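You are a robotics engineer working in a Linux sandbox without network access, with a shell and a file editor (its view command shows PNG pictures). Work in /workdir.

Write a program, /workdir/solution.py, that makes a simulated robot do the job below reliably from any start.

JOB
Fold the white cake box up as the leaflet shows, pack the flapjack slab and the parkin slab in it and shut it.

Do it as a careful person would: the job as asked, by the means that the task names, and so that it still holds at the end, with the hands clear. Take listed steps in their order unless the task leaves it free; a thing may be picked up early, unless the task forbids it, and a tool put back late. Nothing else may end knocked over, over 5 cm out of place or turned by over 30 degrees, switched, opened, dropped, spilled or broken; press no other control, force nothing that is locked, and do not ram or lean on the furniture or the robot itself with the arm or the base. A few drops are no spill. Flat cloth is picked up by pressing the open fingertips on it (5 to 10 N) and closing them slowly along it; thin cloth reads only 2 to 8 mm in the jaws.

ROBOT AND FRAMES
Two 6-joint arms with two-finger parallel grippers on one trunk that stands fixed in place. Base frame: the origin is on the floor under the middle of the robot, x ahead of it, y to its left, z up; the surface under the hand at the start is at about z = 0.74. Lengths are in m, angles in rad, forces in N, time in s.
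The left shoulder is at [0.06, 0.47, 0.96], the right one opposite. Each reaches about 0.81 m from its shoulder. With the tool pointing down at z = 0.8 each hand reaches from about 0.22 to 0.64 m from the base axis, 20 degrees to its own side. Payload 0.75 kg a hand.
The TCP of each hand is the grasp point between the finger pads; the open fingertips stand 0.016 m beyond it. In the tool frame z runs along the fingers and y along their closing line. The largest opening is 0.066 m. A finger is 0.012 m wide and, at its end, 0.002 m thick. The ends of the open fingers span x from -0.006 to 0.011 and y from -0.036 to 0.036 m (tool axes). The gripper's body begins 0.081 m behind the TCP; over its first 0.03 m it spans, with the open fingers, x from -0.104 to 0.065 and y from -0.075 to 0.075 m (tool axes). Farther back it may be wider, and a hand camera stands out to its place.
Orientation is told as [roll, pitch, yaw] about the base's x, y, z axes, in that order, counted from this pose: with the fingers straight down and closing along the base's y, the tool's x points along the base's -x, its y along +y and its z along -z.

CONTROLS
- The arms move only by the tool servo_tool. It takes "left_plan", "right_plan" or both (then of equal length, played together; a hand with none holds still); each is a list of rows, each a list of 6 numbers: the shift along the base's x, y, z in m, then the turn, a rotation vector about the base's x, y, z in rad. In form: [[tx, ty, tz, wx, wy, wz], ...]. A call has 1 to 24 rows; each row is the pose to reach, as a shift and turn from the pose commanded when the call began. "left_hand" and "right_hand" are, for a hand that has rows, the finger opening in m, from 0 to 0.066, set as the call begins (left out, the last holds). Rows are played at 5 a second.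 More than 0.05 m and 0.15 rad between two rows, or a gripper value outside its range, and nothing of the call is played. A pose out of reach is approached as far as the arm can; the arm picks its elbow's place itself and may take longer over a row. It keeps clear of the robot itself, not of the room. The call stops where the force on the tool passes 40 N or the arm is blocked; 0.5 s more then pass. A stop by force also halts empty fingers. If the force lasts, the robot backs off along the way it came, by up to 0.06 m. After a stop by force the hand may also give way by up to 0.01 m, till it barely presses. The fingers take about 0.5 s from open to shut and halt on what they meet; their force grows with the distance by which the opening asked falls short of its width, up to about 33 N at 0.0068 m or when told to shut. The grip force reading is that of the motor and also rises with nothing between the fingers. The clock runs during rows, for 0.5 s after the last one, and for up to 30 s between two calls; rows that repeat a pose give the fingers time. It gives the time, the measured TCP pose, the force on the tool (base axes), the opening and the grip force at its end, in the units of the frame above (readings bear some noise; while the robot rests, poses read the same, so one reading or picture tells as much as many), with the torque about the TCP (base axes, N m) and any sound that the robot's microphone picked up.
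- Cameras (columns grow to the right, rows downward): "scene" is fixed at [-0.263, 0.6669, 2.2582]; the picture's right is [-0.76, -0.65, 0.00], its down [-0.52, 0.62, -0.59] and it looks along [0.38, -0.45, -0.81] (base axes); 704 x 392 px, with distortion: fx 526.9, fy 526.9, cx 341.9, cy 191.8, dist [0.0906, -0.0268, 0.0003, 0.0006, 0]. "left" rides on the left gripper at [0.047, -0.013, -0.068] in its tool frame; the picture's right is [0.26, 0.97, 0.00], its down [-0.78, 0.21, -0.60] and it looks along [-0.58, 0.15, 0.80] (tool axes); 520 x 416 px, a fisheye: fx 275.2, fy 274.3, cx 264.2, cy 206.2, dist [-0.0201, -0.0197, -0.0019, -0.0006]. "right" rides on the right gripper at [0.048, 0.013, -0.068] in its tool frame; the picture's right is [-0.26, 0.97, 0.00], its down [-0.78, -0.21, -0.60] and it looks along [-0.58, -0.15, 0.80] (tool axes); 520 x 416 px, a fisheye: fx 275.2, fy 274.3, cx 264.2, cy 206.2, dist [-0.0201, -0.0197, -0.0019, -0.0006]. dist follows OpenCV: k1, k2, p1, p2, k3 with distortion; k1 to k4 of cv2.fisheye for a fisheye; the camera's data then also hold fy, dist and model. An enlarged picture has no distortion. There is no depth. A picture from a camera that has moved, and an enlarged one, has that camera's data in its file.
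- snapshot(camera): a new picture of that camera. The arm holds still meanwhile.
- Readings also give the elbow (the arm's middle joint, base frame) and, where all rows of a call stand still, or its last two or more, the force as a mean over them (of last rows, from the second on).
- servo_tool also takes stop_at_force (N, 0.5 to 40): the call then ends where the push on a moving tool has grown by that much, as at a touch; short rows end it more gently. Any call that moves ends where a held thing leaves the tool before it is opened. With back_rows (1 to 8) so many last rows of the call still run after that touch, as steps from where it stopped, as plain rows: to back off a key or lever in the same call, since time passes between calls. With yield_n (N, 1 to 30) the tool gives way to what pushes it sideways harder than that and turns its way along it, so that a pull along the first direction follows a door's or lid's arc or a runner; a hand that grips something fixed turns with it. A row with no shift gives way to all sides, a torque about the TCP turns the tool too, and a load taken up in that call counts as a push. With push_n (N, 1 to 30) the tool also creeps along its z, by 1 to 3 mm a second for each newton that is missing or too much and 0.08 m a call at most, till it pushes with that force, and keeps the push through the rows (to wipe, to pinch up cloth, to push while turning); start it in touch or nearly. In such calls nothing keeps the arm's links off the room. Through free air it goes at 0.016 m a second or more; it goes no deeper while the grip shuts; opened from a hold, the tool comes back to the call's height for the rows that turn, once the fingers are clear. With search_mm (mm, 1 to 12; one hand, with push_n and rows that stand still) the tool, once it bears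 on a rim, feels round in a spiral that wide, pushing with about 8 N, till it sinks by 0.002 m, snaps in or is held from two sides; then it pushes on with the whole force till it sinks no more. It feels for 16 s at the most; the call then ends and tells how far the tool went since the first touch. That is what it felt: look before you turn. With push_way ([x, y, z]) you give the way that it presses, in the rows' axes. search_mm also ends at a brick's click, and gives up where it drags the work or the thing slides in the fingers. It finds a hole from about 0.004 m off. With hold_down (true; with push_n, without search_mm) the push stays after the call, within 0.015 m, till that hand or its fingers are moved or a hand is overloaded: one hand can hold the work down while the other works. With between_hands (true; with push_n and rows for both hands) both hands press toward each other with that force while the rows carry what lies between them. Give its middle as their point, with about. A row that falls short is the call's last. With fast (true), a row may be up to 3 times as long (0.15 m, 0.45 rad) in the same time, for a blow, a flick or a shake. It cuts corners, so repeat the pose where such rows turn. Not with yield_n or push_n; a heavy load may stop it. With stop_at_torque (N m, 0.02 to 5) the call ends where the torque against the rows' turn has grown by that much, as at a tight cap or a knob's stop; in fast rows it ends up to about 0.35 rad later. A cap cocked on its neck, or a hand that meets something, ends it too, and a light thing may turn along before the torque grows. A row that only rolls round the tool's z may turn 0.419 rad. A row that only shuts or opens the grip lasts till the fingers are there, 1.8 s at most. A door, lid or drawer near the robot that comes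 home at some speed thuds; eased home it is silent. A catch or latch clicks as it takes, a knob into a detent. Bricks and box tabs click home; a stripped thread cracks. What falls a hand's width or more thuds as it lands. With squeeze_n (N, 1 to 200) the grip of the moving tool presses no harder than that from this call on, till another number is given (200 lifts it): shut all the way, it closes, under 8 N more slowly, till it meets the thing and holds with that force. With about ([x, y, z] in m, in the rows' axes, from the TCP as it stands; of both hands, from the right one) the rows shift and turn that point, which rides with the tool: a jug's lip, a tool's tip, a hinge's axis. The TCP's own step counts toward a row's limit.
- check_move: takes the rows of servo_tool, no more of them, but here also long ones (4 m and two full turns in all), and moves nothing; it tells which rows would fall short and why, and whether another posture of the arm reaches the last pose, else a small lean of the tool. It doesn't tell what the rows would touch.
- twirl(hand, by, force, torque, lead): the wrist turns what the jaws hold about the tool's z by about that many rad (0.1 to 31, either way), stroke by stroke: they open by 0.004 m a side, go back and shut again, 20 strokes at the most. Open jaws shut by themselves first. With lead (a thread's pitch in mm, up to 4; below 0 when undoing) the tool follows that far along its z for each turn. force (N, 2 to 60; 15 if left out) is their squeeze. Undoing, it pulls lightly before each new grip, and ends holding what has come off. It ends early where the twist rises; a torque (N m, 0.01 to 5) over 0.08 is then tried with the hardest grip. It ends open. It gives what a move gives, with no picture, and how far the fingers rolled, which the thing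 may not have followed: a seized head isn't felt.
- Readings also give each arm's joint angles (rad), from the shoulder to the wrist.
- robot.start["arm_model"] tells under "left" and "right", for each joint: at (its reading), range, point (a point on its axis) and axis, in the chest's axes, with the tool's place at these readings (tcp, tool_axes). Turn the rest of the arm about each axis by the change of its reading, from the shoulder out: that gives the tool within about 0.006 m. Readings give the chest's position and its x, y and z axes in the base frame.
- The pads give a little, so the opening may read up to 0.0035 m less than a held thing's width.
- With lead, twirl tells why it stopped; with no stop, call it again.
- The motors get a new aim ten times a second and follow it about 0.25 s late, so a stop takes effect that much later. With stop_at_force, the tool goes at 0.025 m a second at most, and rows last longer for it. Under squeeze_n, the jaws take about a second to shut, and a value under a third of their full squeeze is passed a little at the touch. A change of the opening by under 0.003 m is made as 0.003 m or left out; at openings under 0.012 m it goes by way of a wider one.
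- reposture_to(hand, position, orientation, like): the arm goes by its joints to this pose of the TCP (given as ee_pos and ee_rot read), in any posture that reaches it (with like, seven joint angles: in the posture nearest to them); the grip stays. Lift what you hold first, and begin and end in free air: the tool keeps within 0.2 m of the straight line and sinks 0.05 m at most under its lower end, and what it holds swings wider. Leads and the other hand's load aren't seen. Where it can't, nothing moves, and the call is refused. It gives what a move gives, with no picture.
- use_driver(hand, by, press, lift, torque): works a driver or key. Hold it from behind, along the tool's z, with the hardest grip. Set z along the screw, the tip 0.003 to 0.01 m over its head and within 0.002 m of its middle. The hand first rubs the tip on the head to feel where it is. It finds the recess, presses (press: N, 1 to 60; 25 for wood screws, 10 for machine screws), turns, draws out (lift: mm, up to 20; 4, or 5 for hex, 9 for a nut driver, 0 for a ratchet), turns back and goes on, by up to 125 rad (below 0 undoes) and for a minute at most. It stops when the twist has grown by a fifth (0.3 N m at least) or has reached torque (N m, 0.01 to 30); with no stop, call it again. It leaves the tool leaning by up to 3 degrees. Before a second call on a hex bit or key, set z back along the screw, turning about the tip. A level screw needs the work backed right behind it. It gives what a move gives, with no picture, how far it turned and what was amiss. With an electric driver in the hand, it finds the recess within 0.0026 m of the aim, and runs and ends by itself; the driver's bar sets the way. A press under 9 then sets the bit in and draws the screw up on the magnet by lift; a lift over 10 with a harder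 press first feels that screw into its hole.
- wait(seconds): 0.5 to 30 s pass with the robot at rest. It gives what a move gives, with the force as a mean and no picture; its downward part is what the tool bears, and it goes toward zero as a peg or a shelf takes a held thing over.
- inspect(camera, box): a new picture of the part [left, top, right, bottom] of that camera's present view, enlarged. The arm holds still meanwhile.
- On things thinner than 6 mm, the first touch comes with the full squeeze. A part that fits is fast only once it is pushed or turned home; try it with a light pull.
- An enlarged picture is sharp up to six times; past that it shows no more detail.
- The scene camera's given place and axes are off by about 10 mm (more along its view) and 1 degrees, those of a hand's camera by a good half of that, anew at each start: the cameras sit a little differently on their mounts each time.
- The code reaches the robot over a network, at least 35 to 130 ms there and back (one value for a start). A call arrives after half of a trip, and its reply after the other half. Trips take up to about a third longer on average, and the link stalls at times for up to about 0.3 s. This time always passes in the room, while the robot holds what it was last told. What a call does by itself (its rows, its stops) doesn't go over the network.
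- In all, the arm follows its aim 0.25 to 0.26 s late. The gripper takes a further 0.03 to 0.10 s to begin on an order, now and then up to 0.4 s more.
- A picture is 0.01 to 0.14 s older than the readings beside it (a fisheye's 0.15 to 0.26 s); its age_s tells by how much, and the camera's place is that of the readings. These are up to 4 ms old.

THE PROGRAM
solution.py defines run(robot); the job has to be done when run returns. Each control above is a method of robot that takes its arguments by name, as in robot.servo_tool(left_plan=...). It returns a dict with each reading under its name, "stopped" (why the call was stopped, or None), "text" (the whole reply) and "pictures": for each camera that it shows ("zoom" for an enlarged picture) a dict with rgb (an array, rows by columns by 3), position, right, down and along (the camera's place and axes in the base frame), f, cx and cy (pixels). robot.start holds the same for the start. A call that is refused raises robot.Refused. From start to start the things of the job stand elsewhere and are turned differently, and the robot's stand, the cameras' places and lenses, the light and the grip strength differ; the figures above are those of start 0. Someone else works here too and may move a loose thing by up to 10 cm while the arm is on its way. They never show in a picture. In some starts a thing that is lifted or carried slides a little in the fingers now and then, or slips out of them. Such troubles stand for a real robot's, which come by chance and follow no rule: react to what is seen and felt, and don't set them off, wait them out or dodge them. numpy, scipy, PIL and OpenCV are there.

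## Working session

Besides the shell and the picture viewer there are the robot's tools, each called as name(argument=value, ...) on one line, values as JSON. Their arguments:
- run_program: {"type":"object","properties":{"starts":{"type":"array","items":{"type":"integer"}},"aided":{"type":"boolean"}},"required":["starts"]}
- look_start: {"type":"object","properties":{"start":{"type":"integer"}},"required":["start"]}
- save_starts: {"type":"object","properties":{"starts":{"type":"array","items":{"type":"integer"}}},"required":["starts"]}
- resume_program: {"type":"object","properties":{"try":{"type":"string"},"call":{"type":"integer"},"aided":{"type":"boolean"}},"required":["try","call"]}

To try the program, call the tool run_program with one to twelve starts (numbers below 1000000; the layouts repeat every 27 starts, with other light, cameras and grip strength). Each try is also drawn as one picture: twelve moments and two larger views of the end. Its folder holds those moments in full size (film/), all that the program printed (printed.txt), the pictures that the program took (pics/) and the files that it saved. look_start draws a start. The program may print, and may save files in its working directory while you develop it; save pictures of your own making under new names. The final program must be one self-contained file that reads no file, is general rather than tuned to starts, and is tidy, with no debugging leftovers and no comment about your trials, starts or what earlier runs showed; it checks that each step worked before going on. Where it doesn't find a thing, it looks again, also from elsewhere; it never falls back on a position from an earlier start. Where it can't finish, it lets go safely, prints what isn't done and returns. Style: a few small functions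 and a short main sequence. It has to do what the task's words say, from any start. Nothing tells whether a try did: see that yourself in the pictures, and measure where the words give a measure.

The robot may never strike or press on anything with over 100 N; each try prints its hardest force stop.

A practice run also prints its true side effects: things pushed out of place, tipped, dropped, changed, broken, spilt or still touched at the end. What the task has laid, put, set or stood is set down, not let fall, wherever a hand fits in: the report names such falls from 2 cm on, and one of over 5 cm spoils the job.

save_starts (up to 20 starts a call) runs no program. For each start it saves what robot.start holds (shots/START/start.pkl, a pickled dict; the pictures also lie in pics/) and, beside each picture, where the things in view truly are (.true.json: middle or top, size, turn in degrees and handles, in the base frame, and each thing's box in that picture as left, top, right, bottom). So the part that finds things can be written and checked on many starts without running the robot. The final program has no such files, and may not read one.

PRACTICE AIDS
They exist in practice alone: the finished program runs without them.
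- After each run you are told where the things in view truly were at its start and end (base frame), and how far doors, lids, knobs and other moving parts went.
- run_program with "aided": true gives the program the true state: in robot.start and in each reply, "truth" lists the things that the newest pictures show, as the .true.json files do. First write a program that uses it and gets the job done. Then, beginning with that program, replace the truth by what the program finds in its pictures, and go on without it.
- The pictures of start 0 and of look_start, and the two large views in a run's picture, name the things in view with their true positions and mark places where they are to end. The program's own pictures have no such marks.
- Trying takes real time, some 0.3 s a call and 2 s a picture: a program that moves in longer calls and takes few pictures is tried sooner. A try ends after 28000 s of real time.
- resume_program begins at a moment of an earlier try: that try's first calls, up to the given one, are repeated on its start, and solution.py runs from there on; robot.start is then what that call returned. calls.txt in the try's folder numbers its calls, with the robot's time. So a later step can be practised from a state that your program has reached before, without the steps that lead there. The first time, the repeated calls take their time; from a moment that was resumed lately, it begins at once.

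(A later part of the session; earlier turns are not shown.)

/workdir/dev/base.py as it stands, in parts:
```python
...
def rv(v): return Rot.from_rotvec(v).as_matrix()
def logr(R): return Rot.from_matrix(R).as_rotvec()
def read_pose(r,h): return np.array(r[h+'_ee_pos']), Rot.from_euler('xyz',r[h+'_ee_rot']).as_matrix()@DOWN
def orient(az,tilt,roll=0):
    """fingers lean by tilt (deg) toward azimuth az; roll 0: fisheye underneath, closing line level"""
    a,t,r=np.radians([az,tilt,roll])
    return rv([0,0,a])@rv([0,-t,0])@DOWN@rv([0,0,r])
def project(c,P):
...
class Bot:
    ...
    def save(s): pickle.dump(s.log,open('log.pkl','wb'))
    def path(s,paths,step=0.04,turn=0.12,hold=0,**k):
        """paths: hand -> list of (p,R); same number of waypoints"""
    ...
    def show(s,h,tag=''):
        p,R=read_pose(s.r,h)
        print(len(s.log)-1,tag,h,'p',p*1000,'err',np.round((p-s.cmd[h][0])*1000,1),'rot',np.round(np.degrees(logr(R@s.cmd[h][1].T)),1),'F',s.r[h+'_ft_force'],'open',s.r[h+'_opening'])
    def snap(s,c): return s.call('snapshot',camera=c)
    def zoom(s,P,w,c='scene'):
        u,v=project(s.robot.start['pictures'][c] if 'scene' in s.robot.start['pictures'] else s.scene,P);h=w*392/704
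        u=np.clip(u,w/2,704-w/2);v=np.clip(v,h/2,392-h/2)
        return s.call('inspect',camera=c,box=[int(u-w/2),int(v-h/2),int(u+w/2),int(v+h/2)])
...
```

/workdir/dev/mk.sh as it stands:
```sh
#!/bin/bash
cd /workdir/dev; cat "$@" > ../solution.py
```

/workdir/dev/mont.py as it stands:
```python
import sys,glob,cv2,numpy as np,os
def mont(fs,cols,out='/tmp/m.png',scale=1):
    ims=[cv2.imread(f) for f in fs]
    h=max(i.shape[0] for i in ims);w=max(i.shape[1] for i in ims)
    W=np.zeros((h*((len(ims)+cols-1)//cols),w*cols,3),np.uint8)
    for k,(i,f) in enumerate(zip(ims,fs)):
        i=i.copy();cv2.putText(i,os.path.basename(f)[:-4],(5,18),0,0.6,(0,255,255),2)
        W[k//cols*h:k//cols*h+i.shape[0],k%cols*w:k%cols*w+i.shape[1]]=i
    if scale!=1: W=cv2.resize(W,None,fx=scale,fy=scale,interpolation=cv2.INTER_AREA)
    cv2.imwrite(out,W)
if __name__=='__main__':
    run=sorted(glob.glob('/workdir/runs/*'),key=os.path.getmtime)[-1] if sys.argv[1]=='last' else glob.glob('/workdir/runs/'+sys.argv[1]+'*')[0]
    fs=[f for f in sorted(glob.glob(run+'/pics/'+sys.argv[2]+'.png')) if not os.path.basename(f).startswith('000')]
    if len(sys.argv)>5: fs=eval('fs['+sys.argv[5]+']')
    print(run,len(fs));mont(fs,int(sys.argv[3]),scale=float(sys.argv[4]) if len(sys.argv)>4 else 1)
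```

run_program(starts=[11], aided=true)

```text
start 11: the program ran to its end; ended at 26 s after 22 calls; force stops 0; side effects: none; picture: runs/004_start11/film.png
truly, at the start (base frame, m): white cake box middle [0.336, 0.004, 0.741], turned 1.0 degrees; flapjack slab middle [0.413, -0.319, 0.75], turned -60.0 degrees; white cake box inside top [0.336, 0.006, 0.743], turned 1.0 degrees; parkin slab middle [0.545, 0.309, 0.75], turned 88.0 degrees; white cake box back wall middle [0.333, 0.105, 0.741], turned to -0.0 degrees (shut 90.0, open 0.0); white cake box lid middle [0.331, 0.2, 0.741], turned to 0.0 degrees (shut 90.0, open 0.0); white cake box left back ear middle [0.228, 0.102, 0.741], turned to 0.0 degrees (shut 90.0, open 0.0); white cake box right back ear middle [0.439, 0.107, 0.741], turned to 0.0 degrees (shut 90.0, open 0.0); white cake box left lid wing middle [0.236, 0.201, 0.741], turned to 0.0 degrees (shut 90.0, open 0.0); white cake box right lid wing middle [0.427, 0.206, 0.741], turned to 0.0 degrees (shut 90.0, open 0.0); white cake box lid flap middle [0.329, 0.291, 0.741], turned to 0.0 degrees (shut 90.0, open 0.0); white cake box left side middle [0.23, 0.002, 0.741], turned to -0.0 degrees (shut 90.0, open 0.0); white cake box right side middle [0.441, 0.007, 0.741], turned to -0.0 degrees (shut 90.0, open 0.0); white cake box left front ear middle [0.232, -0.101, 0.741], turned to -0.0 degrees (shut 90.0, open 0.0); white cake box front wall middle [0.338, -0.097, 0.741], turned to -0.0 degrees (shut 90.0, open 0.0); white cake box wall top middle [0.338, -0.124, 0.741], turned to -0.0 degrees (shut 90.0, open 0.0)
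truly, at the end (base frame, m): white cake box middle [0.336, 0.004, 0.741], turned 1.0 degrees; flapjack slab middle [0.413, -0.319, 0.75], turned -60.0 degrees; white cake box inside top [0.336, 0.006, 0.743], turned 1.0 degrees; parkin slab middle [0.545, 0.309, 0.75], turned 88.0 degrees; white cake box right front ear middle [0.443, -0.096, 0.741], turned to -0.0 degrees (shut 90.0, open 0.0); white cake box front wall middle [0.338, -0.097, 0.741], turned to -0.0 degrees (shut 90.0, open 0.0); white cake box right side middle [0.441, 0.007, 0.741], turned to -0.0 degrees (shut 90.0, open 0.0); white cake box wall top middle [0.338, -0.124, 0.741], turned to -0.0 degrees (shut 90.0, open 0.0); white cake box inner wall middle [0.339, -0.151, 0.741], turned to 0.0 degrees (shut 90.0, open 0.0); white cake box right back ear middle [0.439, 0.107, 0.741], turned to 0.0 degrees (shut 90.0, open 0.0); white cake box left front ear middle [0.232, -0.101, 0.741], turned to -0.0 degrees (shut 90.0, open 0.0); white cake box back wall middle [0.333, 0.105, 0.741], turned to -0.0 degrees (shut 90.0, open 0.0); white cake box left side middle [0.23, 0.002, 0.741], turned to -0.0 degrees (shut 90.0, open 0.0); white cake box left back ear middle [0.228, 0.102, 0.741], turned to 0.0 degrees (shut 90.0, open 0.0); box leaflet middle [0.704, -0.042, 0.873], turned -89.0 degrees; white cake box right lid wing middle [0.427, 0.206, 0.741], turned to 0.0 degrees (shut 90.0, open 0.0)
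truly, parts that move: white cake box back wall turns from 90 (shut) to 0 (open) degrees: -0 at the start, -0 to -0 on the way, -0 at the end; white cake box lid turns from 90 (shut) to 0 (open) degrees: 0 at the start, 0 to 0 on the way, 0 at the end; white cake box left back ear turns from 90 (shut) to 0 (open) degrees: 0 at the start, 0 to 0 on the way, 0 at the end; white cake box right back ear turns from 90 (shut) to 0 (open) degrees: 0 at the start, 0 to 0 on the way, 0 at the end; white cake box left lid wing turns from 90 (shut) to 0 (open) degrees: 0 at the start, 0 to 0 on the way, 0 at the end; white cake box right lid wing turns from 90 (shut) to 0 (open) degrees: 0 at the start, 0 to 0 on the way, 0 at the end; white cake box lid flap turns from 90 (shut) to 0 (open) degrees: 0 at the start, 0 to 0 on the way, 0 at the end; white cake box left side turns from 90 (shut) to 0 (open) degrees: -0 at the start, -0 to -0 on the way, -0 at the end
res']
5  right p [400.3 -54.3 929.5] err [ 0.3 -4.3 -0.5] rot [-0.3 -0.4 -0.4] F [2.2, 2.1, 1.0] open 0.066
{'right front ear': -0.0, 'right side': -0.0, 'front wall': -0.0, 'wall top': -0.0, 'inner wall': 0.0, 'right back ear': 0.0, 'back wall': -0.0, 'left front ear': -0.0, 'left side': -0.0, 'left back ear': 0.0, 'right lid wing': 0.0} ['stopped', 'text', 'taken', 'truth', 'pictures']
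8  right p [399.9 -54.6 929. ] err [-0.1 -4.6 -1. ] rot [-0.5 -0.4 -0.6] F [-0.2, -0.6, 0.6] open 0.0
{'right front ear': -0.0, 'right side': -0.0, 'front wall': -0.0, 'wall top': -0.0, 'inner wall': 0.0, 'right back ear': 0.0, 'back wall': -0.0, 'left front ear': -0.0, 'left side': -0.0, 'left back ear': 0.0, 'right lid wing': 0.0} ['stopped', 'text', 'taken', 'truth', 'pictures']
11  right p [394.9 -52.3 929. ] err [-5.1 -2.3 -1. ] rot [-0.1  1.6  0.7] F [-3.8, -3.0, 0.1] open 0.0
{'right front ear': -0.0, 'front wall': -0.0, 'right side': -0.0, 'wall top': -0.0, 'inner wall': 0.0, 'right back ear': 0.0, 'back wall': -0.0, 'left front ear': -0.0, 'left side': -0.0, 'left back ear': 0.0, 'right lid wing': 0.0} ['stopped', 'text', 'taken', 'truth', 'pictures']
14  right p [399.4 -56.1 930. ] err [-0.6 -6.1  0. ] rot [-0.3  0.1  0.9] F [-1.4, -4.5, 1.0] open 0.0
{'right front ear': -0.0, 'front wall': -0.0, 'right side': -0.0, 'wall top': -0.0, 'inner wall': 0.0, 'right back ear': 0.0, 'left front ear': -0.0, 'back wall': -0.0, 'left side': -0.0, 'left back ear': 0.0, 'right lid wing': 0.0} ['stopped', 'text', 'taken', 'truth', 'pictures']
   NOTE 17 None ['right hand out of reach, approached as far as the arm can: row 11 (row 11: joint 6 at its end (1 is at the shoulder); short by 0.001 m and 0.122 rad)']
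17  right p [400.1 -55.8 930.3] err [ 0.1 -5.8  0.3] rot [-24.   -0.3  12.9] F [-1.4, -4.3, 0.5] open 0.0
{'right front ear': -0.0, 'front wall': -0.0, 'right side': -0.0, 'wall top': -0.0, 'inner wall': 0.0, 'right back ear': 0.0, 'back wall': -0.0, 'left front ear': -0.0, 'left side': -0.0, 'left back ear': 0.0, 'right lid wing': 0.0} ['stopped', 'text', 'taken', 'truth', 'pictures']
20  right p [400.  -56.5 930. ] err [ 0.  -6.5  0. ] rot [-24.1  -0.1  12.6] F [-0.1, -2.0, -0.6] open 0.0658
{'right front ear': -0.0, 'front wall': -0.0, 'right side': -0.0, 'wall top': -0.0, 'inner wall': 0.0, 'right back ear': 0.0, 'left front ear': -0.0, 'back wall': -0.0, 'left side': -0.0, 'left back ear': 0.0, 'right lid wing': 0.0} ['stopped', 'text', 'taken', 'truth', 'pictures']
```

```bash
cd /workdir/dev; ls ../runs/004_start11; python3 mont.py last '*zoom' 3; cp /tmp/m.png /tmp/m1.png;  python3 mont.py last '*right' 2 1 '[0,2,3,6][0]:4'
```

```text
calls.txt
film
film.png
log.pkl
pics
printed.txt
solution.py
/workdir/runs/004_start11 7
/workdir/runs/004_start11 4
```

View /tmp/m1.png

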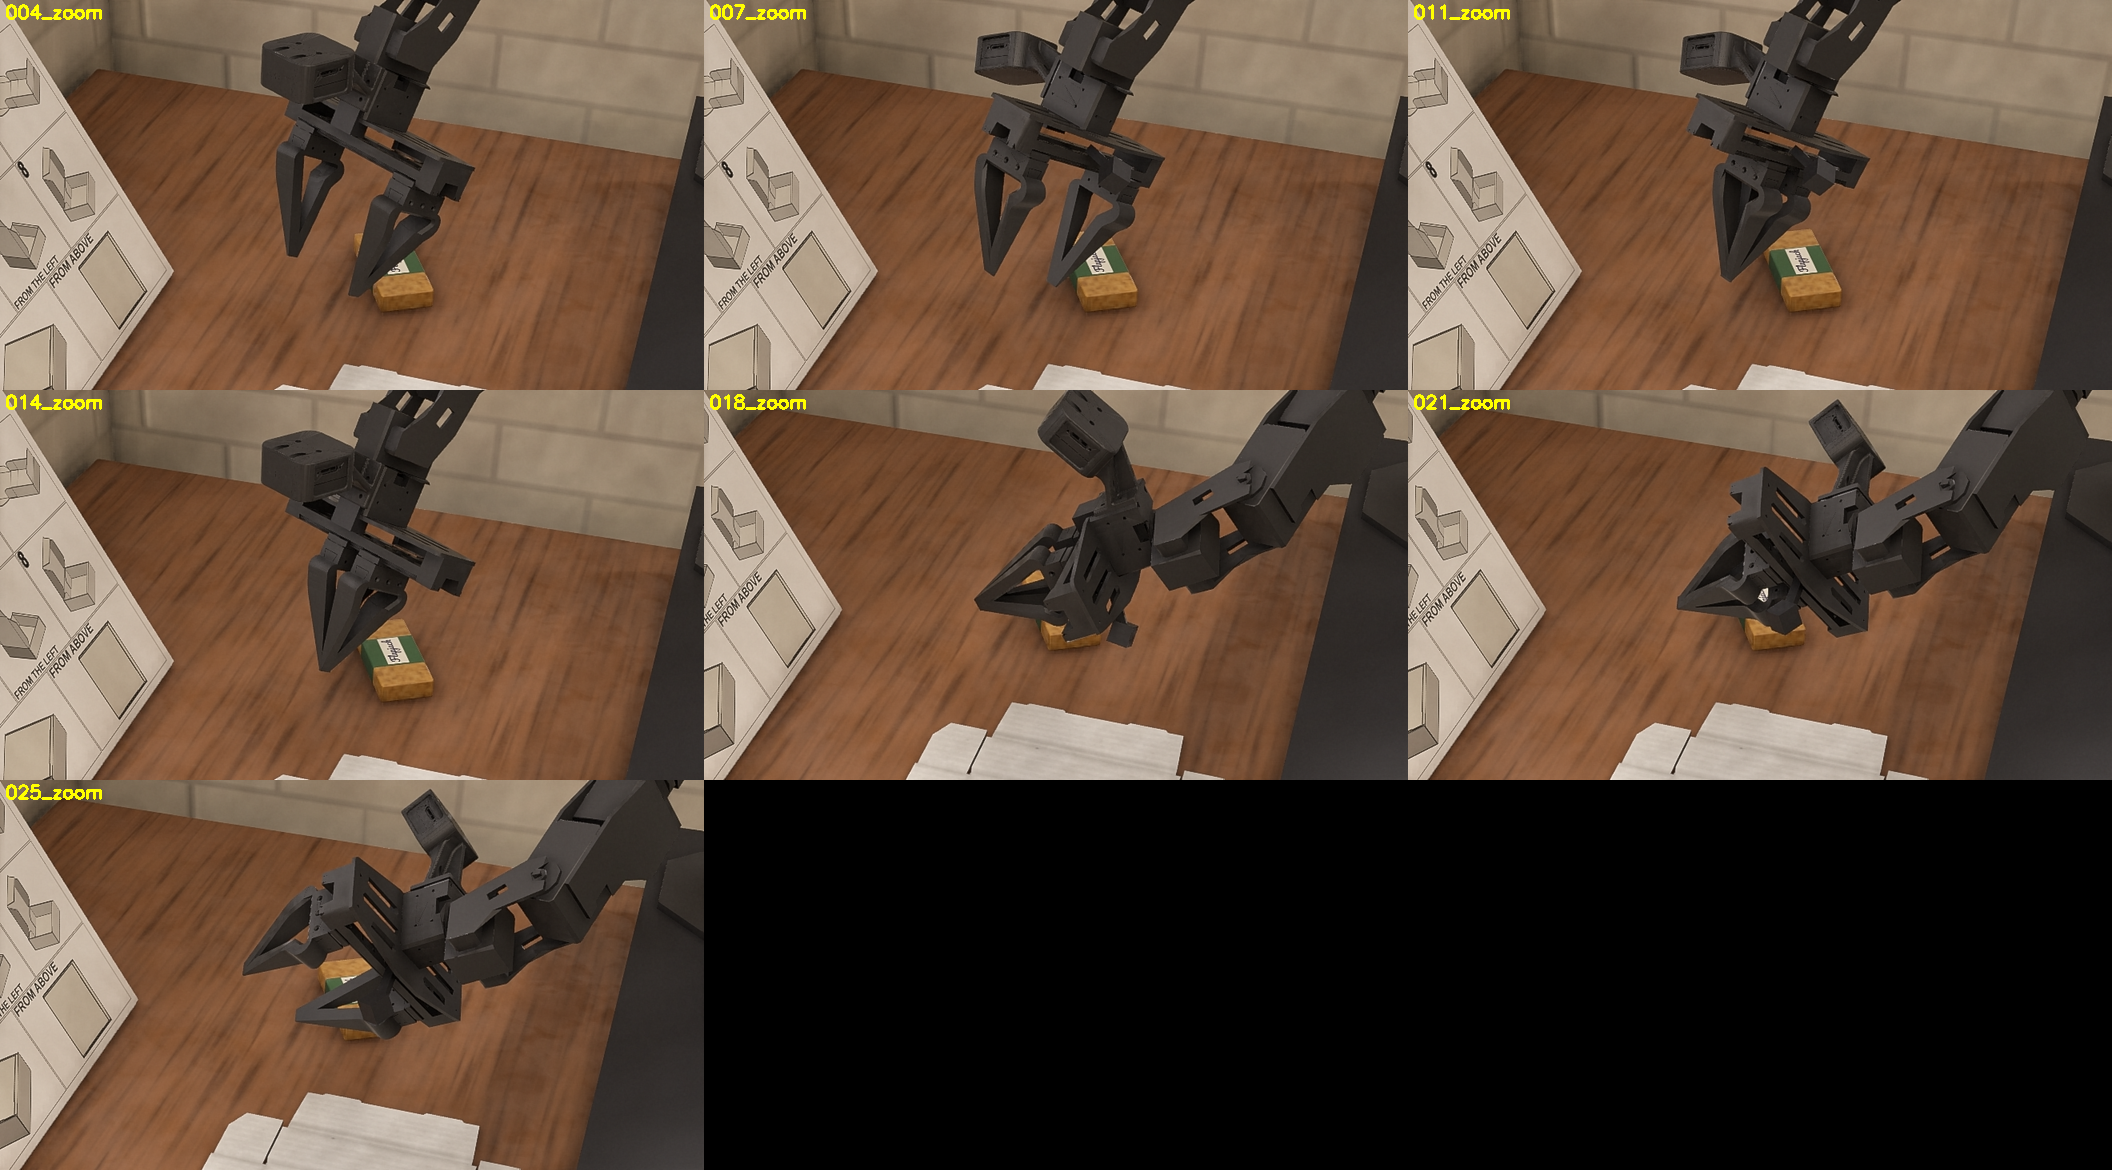

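View /tmp/m.png

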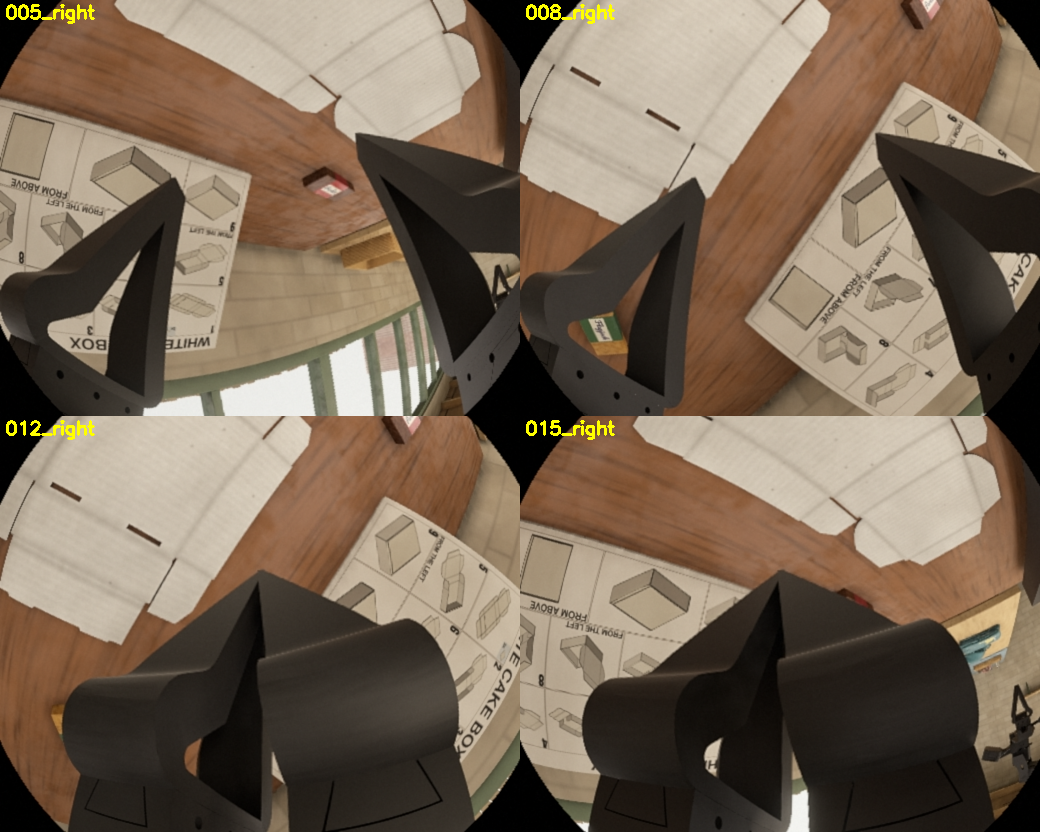

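```bash
cd /workdir/dev; cat >> base.py <<'E'
SIGN={'left':-1,'right':1}
SH={'left':np.array([0.06,0.47,0.96]),'right':np.array([0.06,-0.47,0.96])}
LIM=np.array([[-3.054,3.054],[-1.815,1.222],[0.035,3.107],[-3.054,3.054],[-1.833,2.199],[-3.054,3.054]])
def rx(a): c,s=np.cos(a),np.sin(a);return np.array([[1,0,0],[0,c,-s],[0,s,c]])
def ry(a): c,s=np.cos(a),np.sin(a);return np.array([[c,0,s],[0,1,0],[-s,0,c]])
def rz(a): c,s=np.cos(a),np.sin(a);return np.array([[c,-s,0],[s,c,0],[0,0,1]])
TOOL=np.array([[0,0,1.],[0,1,0],[-1,0,0]])
UP=np.array([0.05955,0,0.3]);LW=0.1997
def q6(r,h): return np.delete(r[h+'_joint angles'],2)
def chain(h,q):
    s=SIGN[h];R1=rz(s*q[0]);R2=R1@ry(q[1]);e=SH[h]+R2@UP;R3=R2@ry(q[2]-np.pi/2);w=e+0.3*R3[:,0]
    R4=R3@rx(s*q[3]);R5=R4@ry(q[4]);R6=R5@rx(s*q[5])
    pts=np.array([SH[h],SH[h],e,w,w,w]);ax=np.array([[0,0,s],R1[:,1],R1[:,1],s*R3[:,0],R4[:,1],s*R5[:,0]])
    return w+LW*R6[:,0],R6@TOOL,pts,ax
def fk(h,q): return chain(h,q)[:2]
def ik(h,p,R):
    s=SIGN[h];w=p-LW*R[:,2]-SH[h];az=np.arctan2(w[1],w[0]);r=np.hypot(w[0],w[1]);d=np.linalg.norm(w);L=np.linalg.norm(UP)
    c=(L*L+d*d-0.09)/(2*L*d)
    if c>=1: return None
    el=np.arctan2(w[2],r)+np.arccos(c);q2=np.arctan2(UP[2],UP[0])-el
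    f=np.array([r-L*np.cos(el),w[2]-L*np.sin(el)]);q3=-np.arctan2(f[1],f[0])-q2+np.pi/2
    M=(rz(az)@ry(q2+q3-np.pi/2)).T@R@TOOL.T
    q5=np.arccos(np.clip(M[0,0],-1,1));q4=np.arctan2(M[1,0],-M[2,0]);q6_=np.arctan2(M[0,1],M[0,2])
    return np.array([s*az,q2,q3,s*q4,q5,s*q6_])
def margin(h,p,R):
    q=ik(h,p,R)
    if q is None: return -1
    return min((q-LIM[:,0]).min(),(LIM[:,1]-q).min(),q[4]-0.1,q[2]-0.35)
E
cat > /tmp/t.py <<'E'
import sys;sys.path.insert(0,'/workdir/dev')
from base import *
L=pickle.load(open('/workdir/runs/004_start11/log.pkl','rb'))
for l in L:
    r=l[2]
    if 'left_ee_pos' in r:
        for h in ('left','right'):
            q=q6(r,h);p,R=fk(h,q);p1,R1=read_pose(r,h)
            print(h,q,(p-p1)*1000,np.degrees(logr(R@R1.T)),ik(h,p1,R1)-q)
E
python3 /tmp/t.py | head -12
cat > e2.py <<'E'
def run(robot):
    b=Bot(robot);rng=np.random.default_rng(1)
    T={t['name']:t for t in robot.start['truth']};c=np.array(T['white cake box']['centre'])
    a=np.radians(T['white cake box']['yaw']);ey=np.array([-np.sin(a),np.cos(a),0])
    park={'left':([0.33,0.5,1.05],orient(0,0)),'right':([0.33,-0.5,1.05],orient(0,0))}
    b.path({h:[(np.array(park[h][0]),park[h][1])] for h in park})
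    b.snap('scene')
    ex=np.array([ey[1],-ey[0],0])
    for v in(-0.12,0,0.12,0.24):
        for u in (-0.07,0.07): b.zoom(c+v*ey+u*ex,150)
    for h in('left','right'):
        s=SIGN[h];P=[]
        while len(P)<26:
            R=orient(rng.uniform(-180,180),rng.uniform(0,45),0);R=R@rz(rng.uniform(-np.pi,np.pi))
            look=R@np.array([-0.3,0,0.95])
            if look[2]>-0.65: continue
            tgt=c+ey*rng.uniform(-0.08,0.15)+ex*rng.uniform(-.04,.04);cam=tgt-look*rng.uniform(0.14,0.26)
            p=cam-R@[0.047,0,-0.068]
            if margin(h,p,R)<0.15 or p[2]<0.79 or p[0]<0.27 or p[0]>0.50: continue
            K=np.array([p+R@[x,y,-0.1] for x in(-.1,.065) for y in(-.075,.075)])
            if K[:,2].min()<0.8 or K[:,0].max()>0.58 or np.any((K[:,0]<0.22)&(K[:,2]<0.88)): continue
            q=ik(h,p,R)
            if abs(q[3])>1.7 or abs(q[5])>2.6: continue
            P.append((q,p,R))
        q0=q6(b.r,h)
        while P:
            i=int(np.argmin([np.abs(x[0]-q0).sum() for x in P]));q,p,R=P.pop(i)
            way=[]
            for t in np.linspace(0,1,7)[1:]:
                pp,RR=fk(h,q0+(q-q0)*t);pp[2]=max(pp[2],0.79+0.05*np.sin(np.pi*t));way.append((pp,RR))
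            b.path({h:way},hold=2);q0=q;b.show(h);b.snap(h)
        way=[];q=ik(h,np.array(park[h][0]),park[h][1])
        for t in np.linspace(0,1,9)[1:]:
            pp,RR=fk(h,q0+(q-q0)*t);pp[2]=max(pp[2],0.79+0.1*np.sin(np.pi*t));way.append((pp,RR))
        b.path({h:way})
    b.save()
E
./mk.sh base.py e2.py
```

```text
left [0.899 0.264 1.452 0.    1.449 0.895] [-0.4538  0.1501 -0.1865] [ 0.0725  0.0365 -0.108 ] [-0.0008  0.0003 -0.0011  0.0003 -0.0006  0.0011]
right [1.058 0.295 1.154 0.    1.714 1.052] [-0.2563 -0.2966  0.4215] [0.0805 0.0356 0.0508] [ 0.0004  0.002  -0.0016 -0.0012  0.0005  0.0011]
left [-0.33  -0.337  2.107  0.023  1.386 -0.33 ] [-0.5259  0.1578 -0.1791] [-0.0014  0.1358 -0.0397] [ 0.0007 -0.0001 -0.0005  0.0008 -0.0016  0.0012]
right [1.058 0.295 1.155 0.    1.712 1.052] [-0.1405  0.009   0.1195] [0.1304 0.0075 0.0508] [ 0.0003  0.0017 -0.0021 -0.0012  0.0023  0.001 ]
left [-0.33  -0.335  2.101  0.024  1.386 -0.333] [-0.2105 -0.0964  0.0777] [ 0.0185  0.1255 -0.143 ] [-0.0009 -0.0005  0.0007  0.0011 -0.0022  0.0013]
right [ 0.86   0.361  1.592  0.148  0.684 -0.248] [ 0.2142 -0.1314  0.008 ] [-0.0479 -0.0119  0.0633] [ 0.0005 -0.0004  0.0008 -0.0001 -0.0011  0.0017]
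left [-0.33  -0.335  2.1    0.024  1.386 -0.333] [-0.4667 -0.2129 -0.13  ] [ 0.0372  0.0713 -0.143 ] [-0.001   0.001  -0.0012  0.0011 -0.0007  0.0013]
right [0.86  0.361 1.611 0.11  0.653 1.351] [-0.1825 -0.2193  0.0061] [-0.0043  0.064   0.176 ] [ 0.001   0.0004 -0.0004 -0.0043 -0.0012  0.0065]
left [-0.332 -0.335  2.098  0.024  1.386 -0.333] [-0.234   0.3309  0.2555] [ 0.074   0.0776 -0.0282] [ 0.0002 -0.      0.0009  0.0017 -0.0018  0.0003]
right [0.862 0.361 1.611 0.099 0.654 1.365] [ 0.2334 -0.2666  0.2801] [ 0.02   -0.0776  0.0211] [ 0.0006  0.001  -0.0009  0.0003  0.001   0.0011]
left [-0.332 -0.335  2.098  0.024  1.386 -0.333] [-0.534   0.1309 -0.0445] [ 0.074   0.0776 -0.0282] [-0.0001  0.001  -0.0009  0.0017 -0.0009  0.    ]
right [ 0.857  0.367  1.599  0.161  0.684 -0.26 ] [ 0.0766 -0.0609 -0.3898] [-0.0263  0.1026 -0.0455] [ 0.0005 -0.0011  0.0008 -0.001  -0.0012 -0.0001]
```

run_program(starts=[12,22], aided=true)

```text
start 12: the program ran to its end; ended at 182 s after 119 calls; force stops 0; side effects: none; picture: runs/005_start12/film.png
truly, at the start (base frame, m): white cake box middle [0.405, -0.085, 0.741], turned 42.0 degrees; flapjack slab middle [0.329, -0.375, 0.75], turned -51.0 degrees; white cake box inside top [0.404, -0.084, 0.743], turned 42.0 degrees; parkin slab middle [0.498, 0.231, 0.75], turned -92.0 degrees; white cake box right lid wing middle [0.344, 0.127, 0.741], turned to 0.0 degrees (shut 90.0, open 0.0); white cake box right back ear middle [0.417, 0.06, 0.741], turned to 0.0 degrees (shut 90.0, open 0.0); white cake box back wall middle [0.338, -0.01, 0.741], turned to -0.0 degrees (shut 90.0, open 0.0); white cake box lid middle [0.274, 0.061, 0.741], turned to -0.0 degrees (shut 90.0, open 0.0); white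 cake box lid flap middle [0.214, 0.129, 0.741], turned to 0.0 degrees (shut 90.0, open 0.0); white cake box left front ear middle [0.395, -0.232, 0.741], turned to -0.0 degrees (shut 90.0, open 0.0); white cake box right side middle [0.484, -0.015, 0.741], turned to -0.0 degrees (shut 90.0, open 0.0); white cake box left lid wing middle [0.201, 0.0, 0.741], turned to 0.0 degrees (shut 90.0, open 0.0); white cake box left side middle [0.326, -0.156, 0.741], turned to 0.0 degrees (shut 90.0, open 0.0); white cake box left back ear middle [0.26, -0.081, 0.741], turned to 0.0 degrees (shut 90.0, open 0.0); white cake box front wall middle [0.472, -0.161, 0.741], turned to -0.0 degrees (shut 90.0, open 0.0); white cake box wall top middle [0.49, -0.181, 0.741], turned to -0.0 degrees (shut 90.0, open 0.0)
truly, at the end (base frame, m): white cake box middle [0.405, -0.085, 0.741], turned 42.0 degrees; flapjack slab middle [0.329, -0.375, 0.75], turned -51.0 degrees; white cake box inside top [0.404, -0.084, 0.743], turned 42.0 degrees; parkin slab middle [0.498, 0.231, 0.75], turned -92.0 degrees; white cake box left front ear middle [0.395, -0.232, 0.741], turned to -0.0 degrees (shut 90.0, open 0.0)
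truly, parts that move: white cake box right lid wing turns from 90 (shut) to 0 (open) degrees: 0 at the start, 0 to 0 on the way, 0 at the end; white cake box right back ear turns from 90 (shut) to 0 (open) degrees: 0 at the start, 0 to 0 on the way, 0 at the end; white cake box back wall turns from 90 (shut) to 0 (open) degrees: -0 at the start, -0 to -0 on the way, -0 at the end; white cake box lid turns from 90 (shut) to 0 (open) degrees: -0 at the start, -0 to -0 on the way, -0 at the end; white cake box lid flap turns from 90 (shut) to 0 (open) degrees: 0 at the start, 0 to 0 on the way, 0 at the end; white cake box left front ear turns from 90 (shut) to 0 (open) degrees: -0 at the start, -0 to -0 on the way, -0 at the end; white cake box right side turns from 90 (shut) to 0 (open) degrees: -0 at the start, -0 to -0 on the way, -0 at the end; white cake box left lid wing turns from 90 (shut) to 0 (open) degrees: 0 at the start, 0 to 0 on the way, 0 at the end
[ 0.3  0.5 -0.6] F [2.8, 2.3, 0.5] open 0.0659
70  right p [277.3 -30.8 825. ] err [ 0.8 -2.2  0.2] rot [0.5 0.6 0.3] F [1.0, 2.0, 0.3] open 0.0659
72  right p [ 331.7 -128.3  847.7] err [-2.8 -1.2 -5.3] rot [-0.6  1.   1. ] F [3.1, 6.4, -1.6] open 0.0659
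74  right p [338.1 -99.2 865.8] err [ 0.1 -7.6 -0.8] rot [ 0.2  1.4 -0.3] F [-1.5, -5.1, 0.9] open 0.0659
76  right p [276.6 -43.8 835.1] err [-3.1 -3.  -7.1] rot [-0.8  0.1  0.3] F [2.9, 5.3, -2.7] open 0.0659
78  right p [357.4 -49.3 838.9] err [-6.1 -3.7 -1.5] rot [-1.2 -0.4  0.1] F [-4.7, -3.6, 0.9] open 0.0659
80  right p [ 368.6 -113.   898.6] err [ -0.5  -7.1 -12.4] rot [-1.8  0.6 -0.3] F [-0.7, -1.4, -3.3] open 0.0659
82  right p [316.  -28.7 846.5] err [ 0.1 -2.7  2.3] rot [-0.8 -0.8 -0. ] F [1.0, -0.1, 2.1] open 0.0659
84  right p [329.9  25.8 803.9] err [-0.1 -7.1 -3. ] rot [-1.6 -0.4 -0.2] F [-4.6, -9.5, 1.0] open 0.0659
86  right p [ 443.2 -142.3  852.7] err [ -3.1  -1.4 -10.7] rot [-2.4  0.7  0.5] F [7.6, 6.8, -1.9] open 0.0659
88  right p [288.2   2.9 900.9] err [ -0.3  -5.4 -15.7] rot [-1.4  1.  -0.7] F [1.6, 2.2, -2.6] open 0.0659
90  right p [346.6 -27.9 902.1] err [-2.7 -3.  -2.3] rot [-0.2  0.3 -0.5] F [-7.8, -8.7, -1.4] open 0.0659
92  right p [373.6 -75.3 833.7] err [ 1.8 -3.   2.6] rot [ 0.8  0.8 -1.1] F [0.7, 1.0, 1.6] open 0.0659
94  right p [358.1 -73.4 875.6] err [-2.8 -1.  -9.7] rot [-1.   1.8  0.1] F [6.0, 7.8, -0.7] open 0.0659
96  right p [317.  -61.  860.7] err [ 0.1 -3.6 -8. ] rot [-0.9  2.  -0.5] F [4.7, 6.9, -1.1] open 0.0659
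98  right p [306.2 -18.1 864.9] err [-0.5 -6.  -1.2] rot [-2.   1.6 -1.2] F [-3.3, -5.9, -0.1] open 0.0659
100  right p [305.1 -55.8 896.5] err [ 2.2 -2.5 -7.6] rot [-2.6  1.4 -1.3] F [2.0, 7.2, -0.9] open 0.0659
102  right p [401.9 -82.1 839.8] err [-1.5  0.7  3.4] rot [-1.7  0.9 -0.4] F [0.1, 1.2, 2.5] open 0.0659
104  right p [ 406.8 -158.7  843. ] err [-1.5  0.3  3.7] rot [0.2 1.1 1.1] F [2.1, 0.7, 0.8] open 0.0659
106  right p [384.5 -99.2 814.9] err [-2.3 -4.5 -8.2] rot [-0.1  2.2  0.8] F [4.9, 3.8, -2.9] open 0.0659
108  right p [388.6 -61.3 869.9] err [-0.2 -4.9 -1.5] rot [-0.6  2.1 -0.5] F [-6.3, -9.8, -0.4] open 0.0659
110  right p [386.1 -49.6 806.4] err [ 1.8 -2.9  1.5] rot [-0.4  2.  -0.9] F [1.2, 2.0, 1.4] open 0.0659
113  right p [ 426.2 -123.1  826.7] err [ -5.1  -1.  -11. ] rot [-0.7  0.7  0.1] F [7.5, 4.7, -1.9] open 0.0659
116  right p [ 420.5 -158.2  810.8] err [-5.2  0.2 -6.6] rot [-2.1  1.6  0.9] F [4.8, 2.9, -3.8] open 0.0659

start 22: the program ran to its end; ended at 173 s after 117 calls; force stops 0; side effects: none; picture: runs/005_start22/film.png
truly, at the start (base frame, m): white cake box middle [0.392, -0.032, 0.741], turned 16.0 degrees; flapjack slab middle [0.414, -0.342, 0.75], turned 114.0 degrees; white cake box inside top [0.391, -0.031, 0.743], turned 16.0 degrees; parkin slab middle [0.504, 0.331, 0.75], turned -102.0 degrees; white cake box left front ear middle [0.317, -0.159, 0.741], turned to -0.0 degrees (shut 90.0, open 0.0); white cake box inner wall middle [0.433, -0.182, 0.741], turned to 0.0 degrees (shut 90.0, open 0.0); white cake box wall top middle [0.426, -0.156, 0.741], turned to -0.0 degrees (shut 90.0, open 0.0); white cake box front wall middle [0.418, -0.129, 0.741], turned to -0.0 degrees (shut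 90.0, open 0.0); white cake box lid middle [0.339, 0.157, 0.741], turned to 0.0 degrees (shut 90.0, open 0.0); white cake box left side middle [0.29, -0.061, 0.741], turned to -0.0 degrees (shut 90.0, open 0.0); white cake box left lid wing middle [0.246, 0.134, 0.741], turned to 0.0 degrees (shut 90.0, open 0.0); white cake box back wall middle [0.365, 0.065, 0.741], turned to -0.0 degrees (shut 90.0, open 0.0); white cake box lid flap middle [0.315, 0.244, 0.741], turned to 0.0 degrees (shut 90.0, open 0.0); white cake box right front ear middle [0.521, -0.103, 0.741], turned to -0.0 degrees (shut 90.0, open 0.0); white cake box right lid wing middle [0.43, 0.185, 0.741], turned to 0.0 degrees (shut 90.0, open 0.0); white cake box left back ear middle [0.263, 0.036, 0.741], turned to 0.0 degrees (shut 90.0, open 0.0)
truly, at the end (base frame, m): white cake box middle [0.392, -0.032, 0.741], turned 16.0 degrees; flapjack slab middle [0.414, -0.342, 0.75], turned 114.0 degrees; white cake box inside top [0.391, -0.031, 0.743], turned 16.0 degrees; parkin slab middle [0.504, 0.331, 0.75], turned -102.0 degrees; white cake box lid flap middle [0.315, 0.244, 0.741], turned to 0.0 degrees (shut 90.0, open 0.0); white cake box inner wall middle [0.433, -0.182, 0.741], turned to 0.0 degrees (shut 90.0, open 0.0)
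truly, parts that move: white cake box left front ear turns from 90 (shut) to 0 (open) degrees: -0 at the start, -0 to -0 on the way, -0 at the end; white cake box inner wall turns from 90 (shut) to 0 (open) degrees: 0 at the start, 0 to 0 on the way, 0 at the end; white cake box wall top turns from 90 (shut) to 0 (open) degrees: -0 at the start, -0 to -0 on the way, -0 at the end; white cake box front wall turns from 90 (shut) to 0 (open) degrees: -0 at the start, -0 to -0 on the way, -0 at the end; white cake box lid turns from 90 (shut) to 0 (open) degrees: 0 at the start, 0 to 0 on the way, 0 at the end; white cake box left side turns from 90 (shut) to 0 (open) degrees: -0 at the start, -0 to -0 on the way, -0 at the end; white cake box left lid wing turns from 90 (shut) to 0 (open) degrees: 0 at the start, 0 to 0 on the way, 0 at the end; white cake box back wall turns from 90 (shut) to 0 (open) degrees: -0 at the start, -0 to -0 on the way, -0 at the end
  0.4] F [-6.2, -9.5, 0.1] open 0.0661
71  right p [339.4  45.7 826.4] err [ 0.4 -3.8 -2.4] rot [-0.4  1.8  0.4] F [-5.0, -8.4, 1.5] open 0.0661
73  right p [406.5 -57.7 857.7] err [ -1.4  -2.1 -13.4] rot [-0.8  1.9 -0.4] F [8.2, 8.0, -0.8] open 0.0661
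75  right p [ 404.5 -116.9  829. ] err [ -4.5  -1.7 -10.1] rot [-0.7  2.5 -0.4] F [6.7, 6.5, -1.8] open 0.0661
77  right p [ 405.7 -100.8  826. ] err [-1.5 -4.2 -8.3] rot [-0.8  2.3 -0.5] F [3.5, 3.5, -0.5] open 0.0661
79  right p [406.7   6.  803. ] err [-1.8 -4.  -2. ] rot [-1.3  2.   0.1] F [-2.5, -3.8, 1.5] open 0.0661
81  right p [353.1 -97.4 805. ] err [-1.4 -3.7 -6.5] rot [-1.7  2.6 -0.4] F [3.7, 4.8, -2.2] open 0.0661
83  right p [380.6 -94.7 891.2] err [ 0.4 -2.3 -8. ] rot [-2.3  2.2 -0.4] F [4.2, 4.6, -0.8] open 0.0661
85  right p [ 376.4 -114.5  900.1] err [-3.  -2.6 -0.6] rot [-2.2  1.5 -0.6] F [-1.9, -2.3, 0.0] open 0.0661
87  right p [362.9 -69.4 861.6] err [-1.3 -3.  -0.4] rot [-2.1  0.9 -0.8] F [-3.1, -5.4, -0.1] open 0.0661
89  right p [295.5  17.8 901.7] err [-1.1 -3.  -2.4] rot [-2.3  1.  -0.5] F [-0.6, -5.9, -0.3] open 0.0661
91  right p [333.5  26.  839.9] err [-1.7 -2.7 -6.1] rot [-2.3  1.7  0.4] F [1.0, 5.5, 0.4] open 0.0661
93  right p [376.4 -24.9 830.9] err [ -3.1  -1.7 -11.6] rot [-1.8  2.2  0.7] F [4.1, 6.3, -1.2] open 0.0661
95  right p [373.3 -97.1 852. ] err [-3.3 -1.4 -7.7] rot [-0.6  1.5  1. ] F [4.2, 3.1, -1.8] open 0.0661
97  right p [340.9  18.4 818.3] err [ 0.9 -2.2  2.2] rot [ 0.5 -0.2  0.9] F [0.0, -0.1, 1.6] open 0.0661
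99  right p [364.8 -30.4 843.5] err [-4.9 -3.  -1.5] rot [-0.2 -0.2  0.5] F [-4.4, -4.6, 1.2] open 0.0661
101  right p [340.5  50.7 840.6] err [-0.5 -4.3 -3.6] rot [-1.3 -0.5 -0.1] F [-3.3, -6.7, 0.8] open 0.0661
103  right p [353.7   1.3 816.5] err [ -0.1  -5.8 -12.8] rot [-1.5 -0.  -0. ] F [3.8, 8.5, -2.0] open 0.0661
105  right p [327.6 -12.6 865.4] err [  0.5  -2.6 -10.9] rot [-1.9 -0.2  0.1] F [2.1, 6.9, -1.6] open 0.0661
107  right p [396.6 -93.8 862.5] err [-2.1 -2.9 -0.9] rot [-2.  -0.3  0.8] F [-5.7, -5.9, 0.3] open 0.0661
109  right p [379.2 -34.9 877.8] err [ 0.  -3.9 -1.8] rot [-1.9 -0.2 -0.3] F [-5.9, -7.1, -0.9] open 0.0661
111  right p [390.6  12.7 825.8] err [ -4.2  -1.9 -14.6] rot [-2.   0.5 -0.7] F [5.7, 7.0, -2.3] open 0.0661
113  right p [359.2 -27.2 824.7] err [-0.7 -4.4 -9.6] rot [-2.9  0.7 -0.2] F [3.8, 3.6, -3.5] open 0.0661
115  right p [338.7 -47.1 849.1] err [-0.5 -1.7 -7.2] rot [-0.5  0.4 -0.9] F [4.3, 3.1, -2.6] open 0.0661
```

```bash
cd /workdir/dev; cat > fit0.py <<'E'
from base import *
import json,glob
from scipy.optimize import least_squares
from scipy.ndimage import map_coordinates
def loadpic(f):
    c=json.load(open(f[:-4]+'.json'));c={k:(np.array(v) if isinstance(v,list) else v) for k,v in c.items()};c['rgb']=cv2.imread(f)[...,::-1];return c
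LOC={'':(0,0),'left lid wing':(-95.3,199.4),'right lid wing':(95.3,199.4),'lid':(0,196.3),'left back ear':(-105.4,100.3),'right back ear':(105.4,100.3),'back wall':(0,100.8),'lid flap':(0,287.2),'right front ear':(105.5,-102.3),'left front ear':(-105.5,-102.3),'front wall':(0,-100.8),'left side':(-105.7,0),'right side':(105.7,0),'wall top':(0,-128.1),'inner wall':(0,-155.1)}
def truepose(truths):
    D={}
    for T in truths:
        for t in T:
            if t['name'].startswith('white') and 'centre' in t: D[t['name'][15:]]=t['centre'][:2]
    A=np.array([LOC[k] for k in D])/1000;B=np.array(list(D.values()));a=A-A.mean(0);b=B-B.mean(0)
    th=np.arctan2((a[:,0]*b[:,1]-a[:,1]*b[:,0]).sum(),(a*b).sum());R=rz(th)
    return np.r_[B.mean(0)-R[:2,:2]@A.mean(0),0.74],R
def moved(c,x):
    c=dict(c);R=rv(x[3:6]);c['position']=c['position']+x[:3]
    for k in('right','down','along'): c[k]=R@c[k]
    return c
def white(c):
    im=c['rgb'].astype(np.float32);return cv2.GaussianBlur(im[...,2]-0.35*im[...,0],(0,0),0.8)
HALF=np.array([(0,-176),(28,-176),(30,-179),(61,-179),(63,-176),(77,-176),(80,-131.3),(80,-124.6),(83.5,-124.6),(83.5,-82),(82,-76.5),(82,-73.3),(85,-73.3),(85,-131.5),(118.5,-131.5),(128.5,-111),(128.5,-73.3),(130,-73.3),(130,73.3),(128.5,73.3),(128.5,108),(118.5,127.3),(85,127.3),(85,73.3),(82,73.3),(82,124.7),(78,124.7),(78,131),(85,132.5),(93,137.5),(101,146.5),(109,159),(117,174),(117,244),(78,259.5),(78,267.8),(72,267.8),(61,306.6),(0,306.6)])/1000
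if __name__=='__main__':
  for run in ('005_start12','005_start22'):
    d='/workdir/runs/'+run+'/';L=pickle.load(open(d+'log.pkl','rb'))
    p0,R0=truepose([l[2].get('truth',[]) for l in L])
    Z=[loadpic(f) for f in sorted(glob.glob(d+'pics/*zoom.png'))];Wh=[white(c) for c in Z]
    O=np.r_[HALF,HALF[-2:0:-1]*[-1,1]];P=[];N=[]
    for a,b in zip(O,np.roll(O,-1,0)):
        l=np.linalg.norm(b-a);n=np.array([b[1]-a[1],a[0]-b[0]])/l
        if l<0.02 or 0.081<abs(a[0]+b[0])/2<0.086: continue
        for t in np.arange(0.004,l-0.003,0.003): P.append(a+(b-a)*t/l);N.append(n)
    P=np.c_[P,np.full(len(P),0.003)]@R0.T+p0;N=np.c_[N,np.zeros(len(N))]@R0.T
    x=np.zeros(6)
    for rng in(60,30,10,6):
        obs=[]
        for c,w in zip(Z,Wh):
            cc=moved(c,x);u=project(cc,P);t=project(cc,P+np.cross([0,0,1],N)*1e-3)-u;n=np.c_[t[:,1],-t[:,0]];n/=np.linalg.norm(n,axis=1)[:,None];n*=np.sign(((project(cc,P+N*1e-3)-u)*n).sum(1))[:,None]
            s=np.arange(-rng,rng+.1,.5);U=u[:,None]+s[None,:,None]*n[:,None];g=-np.gradient(map_coordinates(w,[U[...,1],U[...,0]],order=1,cval=np.nan),axis=1)
            ok=np.isfinite(g).all(1);g=np.nan_to_num(g);k=g.argmax(1);ok&=g.max(1)>4;obs.append((c,P[ok],U[np.arange(len(k)),k][ok],n[ok]))
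        f=lambda x:np.concatenate([((project(moved(c,x),p)-u)*n).sum(1) for c,p,u,n in obs]+[x[:3]/0.01,x[3:]/0.017])
        r=least_squares(f,x,loss='cauchy',f_scale=rng/5,x_scale=0.01);x=r.x;print(x,np.median(abs(r.fun)))
    S=4000;v,u=np.meshgrid(np.arange(-0.19,0.315,1/S),np.arange(-0.14,0.14,1/S));G=np.stack([u,v,u*0+0.003],-1)@R0.T+p0;W=0;Nn=0
    for c in Z:
        q=project(moved(c,x),G).astype(np.float32);m=cv2.remap(np.ones(c['rgb'].shape[:2],np.float32),q,None,cv2.INTER_LINEAR)[...,None]>0.999
        W=W+cv2.remap(c['rgb'].astype(np.float32),q,None,cv2.INTER_CUBIC)*m;Nn=Nn+m
    im=np.clip(W/np.maximum(Nn,1),0,255).astype(np.uint8)[...,::-1].copy()
    cv2.imwrite(f'/tmp/{run}_raw.png',im)
    cv2.polylines(im,[np.round((O[:,::-1]+[0.19,0.14])*S*16).astype(np.int32)],True,(0,0,255),1,cv2.LINE_AA,4)
    cv2.imwrite(f'/tmp/{run}.png',im)
E
python3 fit0.py
```

```text
[-0.0136 -0.0155  0.0119  0.0263 -0.0193  0.0071] 0.9746867851072224
[-0.0048 -0.0263  0.0115  0.0359 -0.0125  0.0062] 0.8833645432204424
[-0.0078 -0.0304  0.0109  0.0399 -0.0157  0.006 ] 0.7607602336869149
[-0.0099 -0.0331  0.0108  0.0425 -0.0178  0.006 ] 0.6830122379233585
[ 0.0164 -0.0115  0.0124  0.0429  0.0036  0.002 ] 1.903617815615604
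[ 0.0117 -0.004   0.0035  0.0329  0.0002  0.0047] 0.46463279321925277
[ 0.0131 -0.0046  0.0041  0.0336  0.0012  0.0037] 0.5138144034597885
[ 0.0134 -0.0046  0.0041  0.0337  0.0013  0.0033] 0.456120059115373
```

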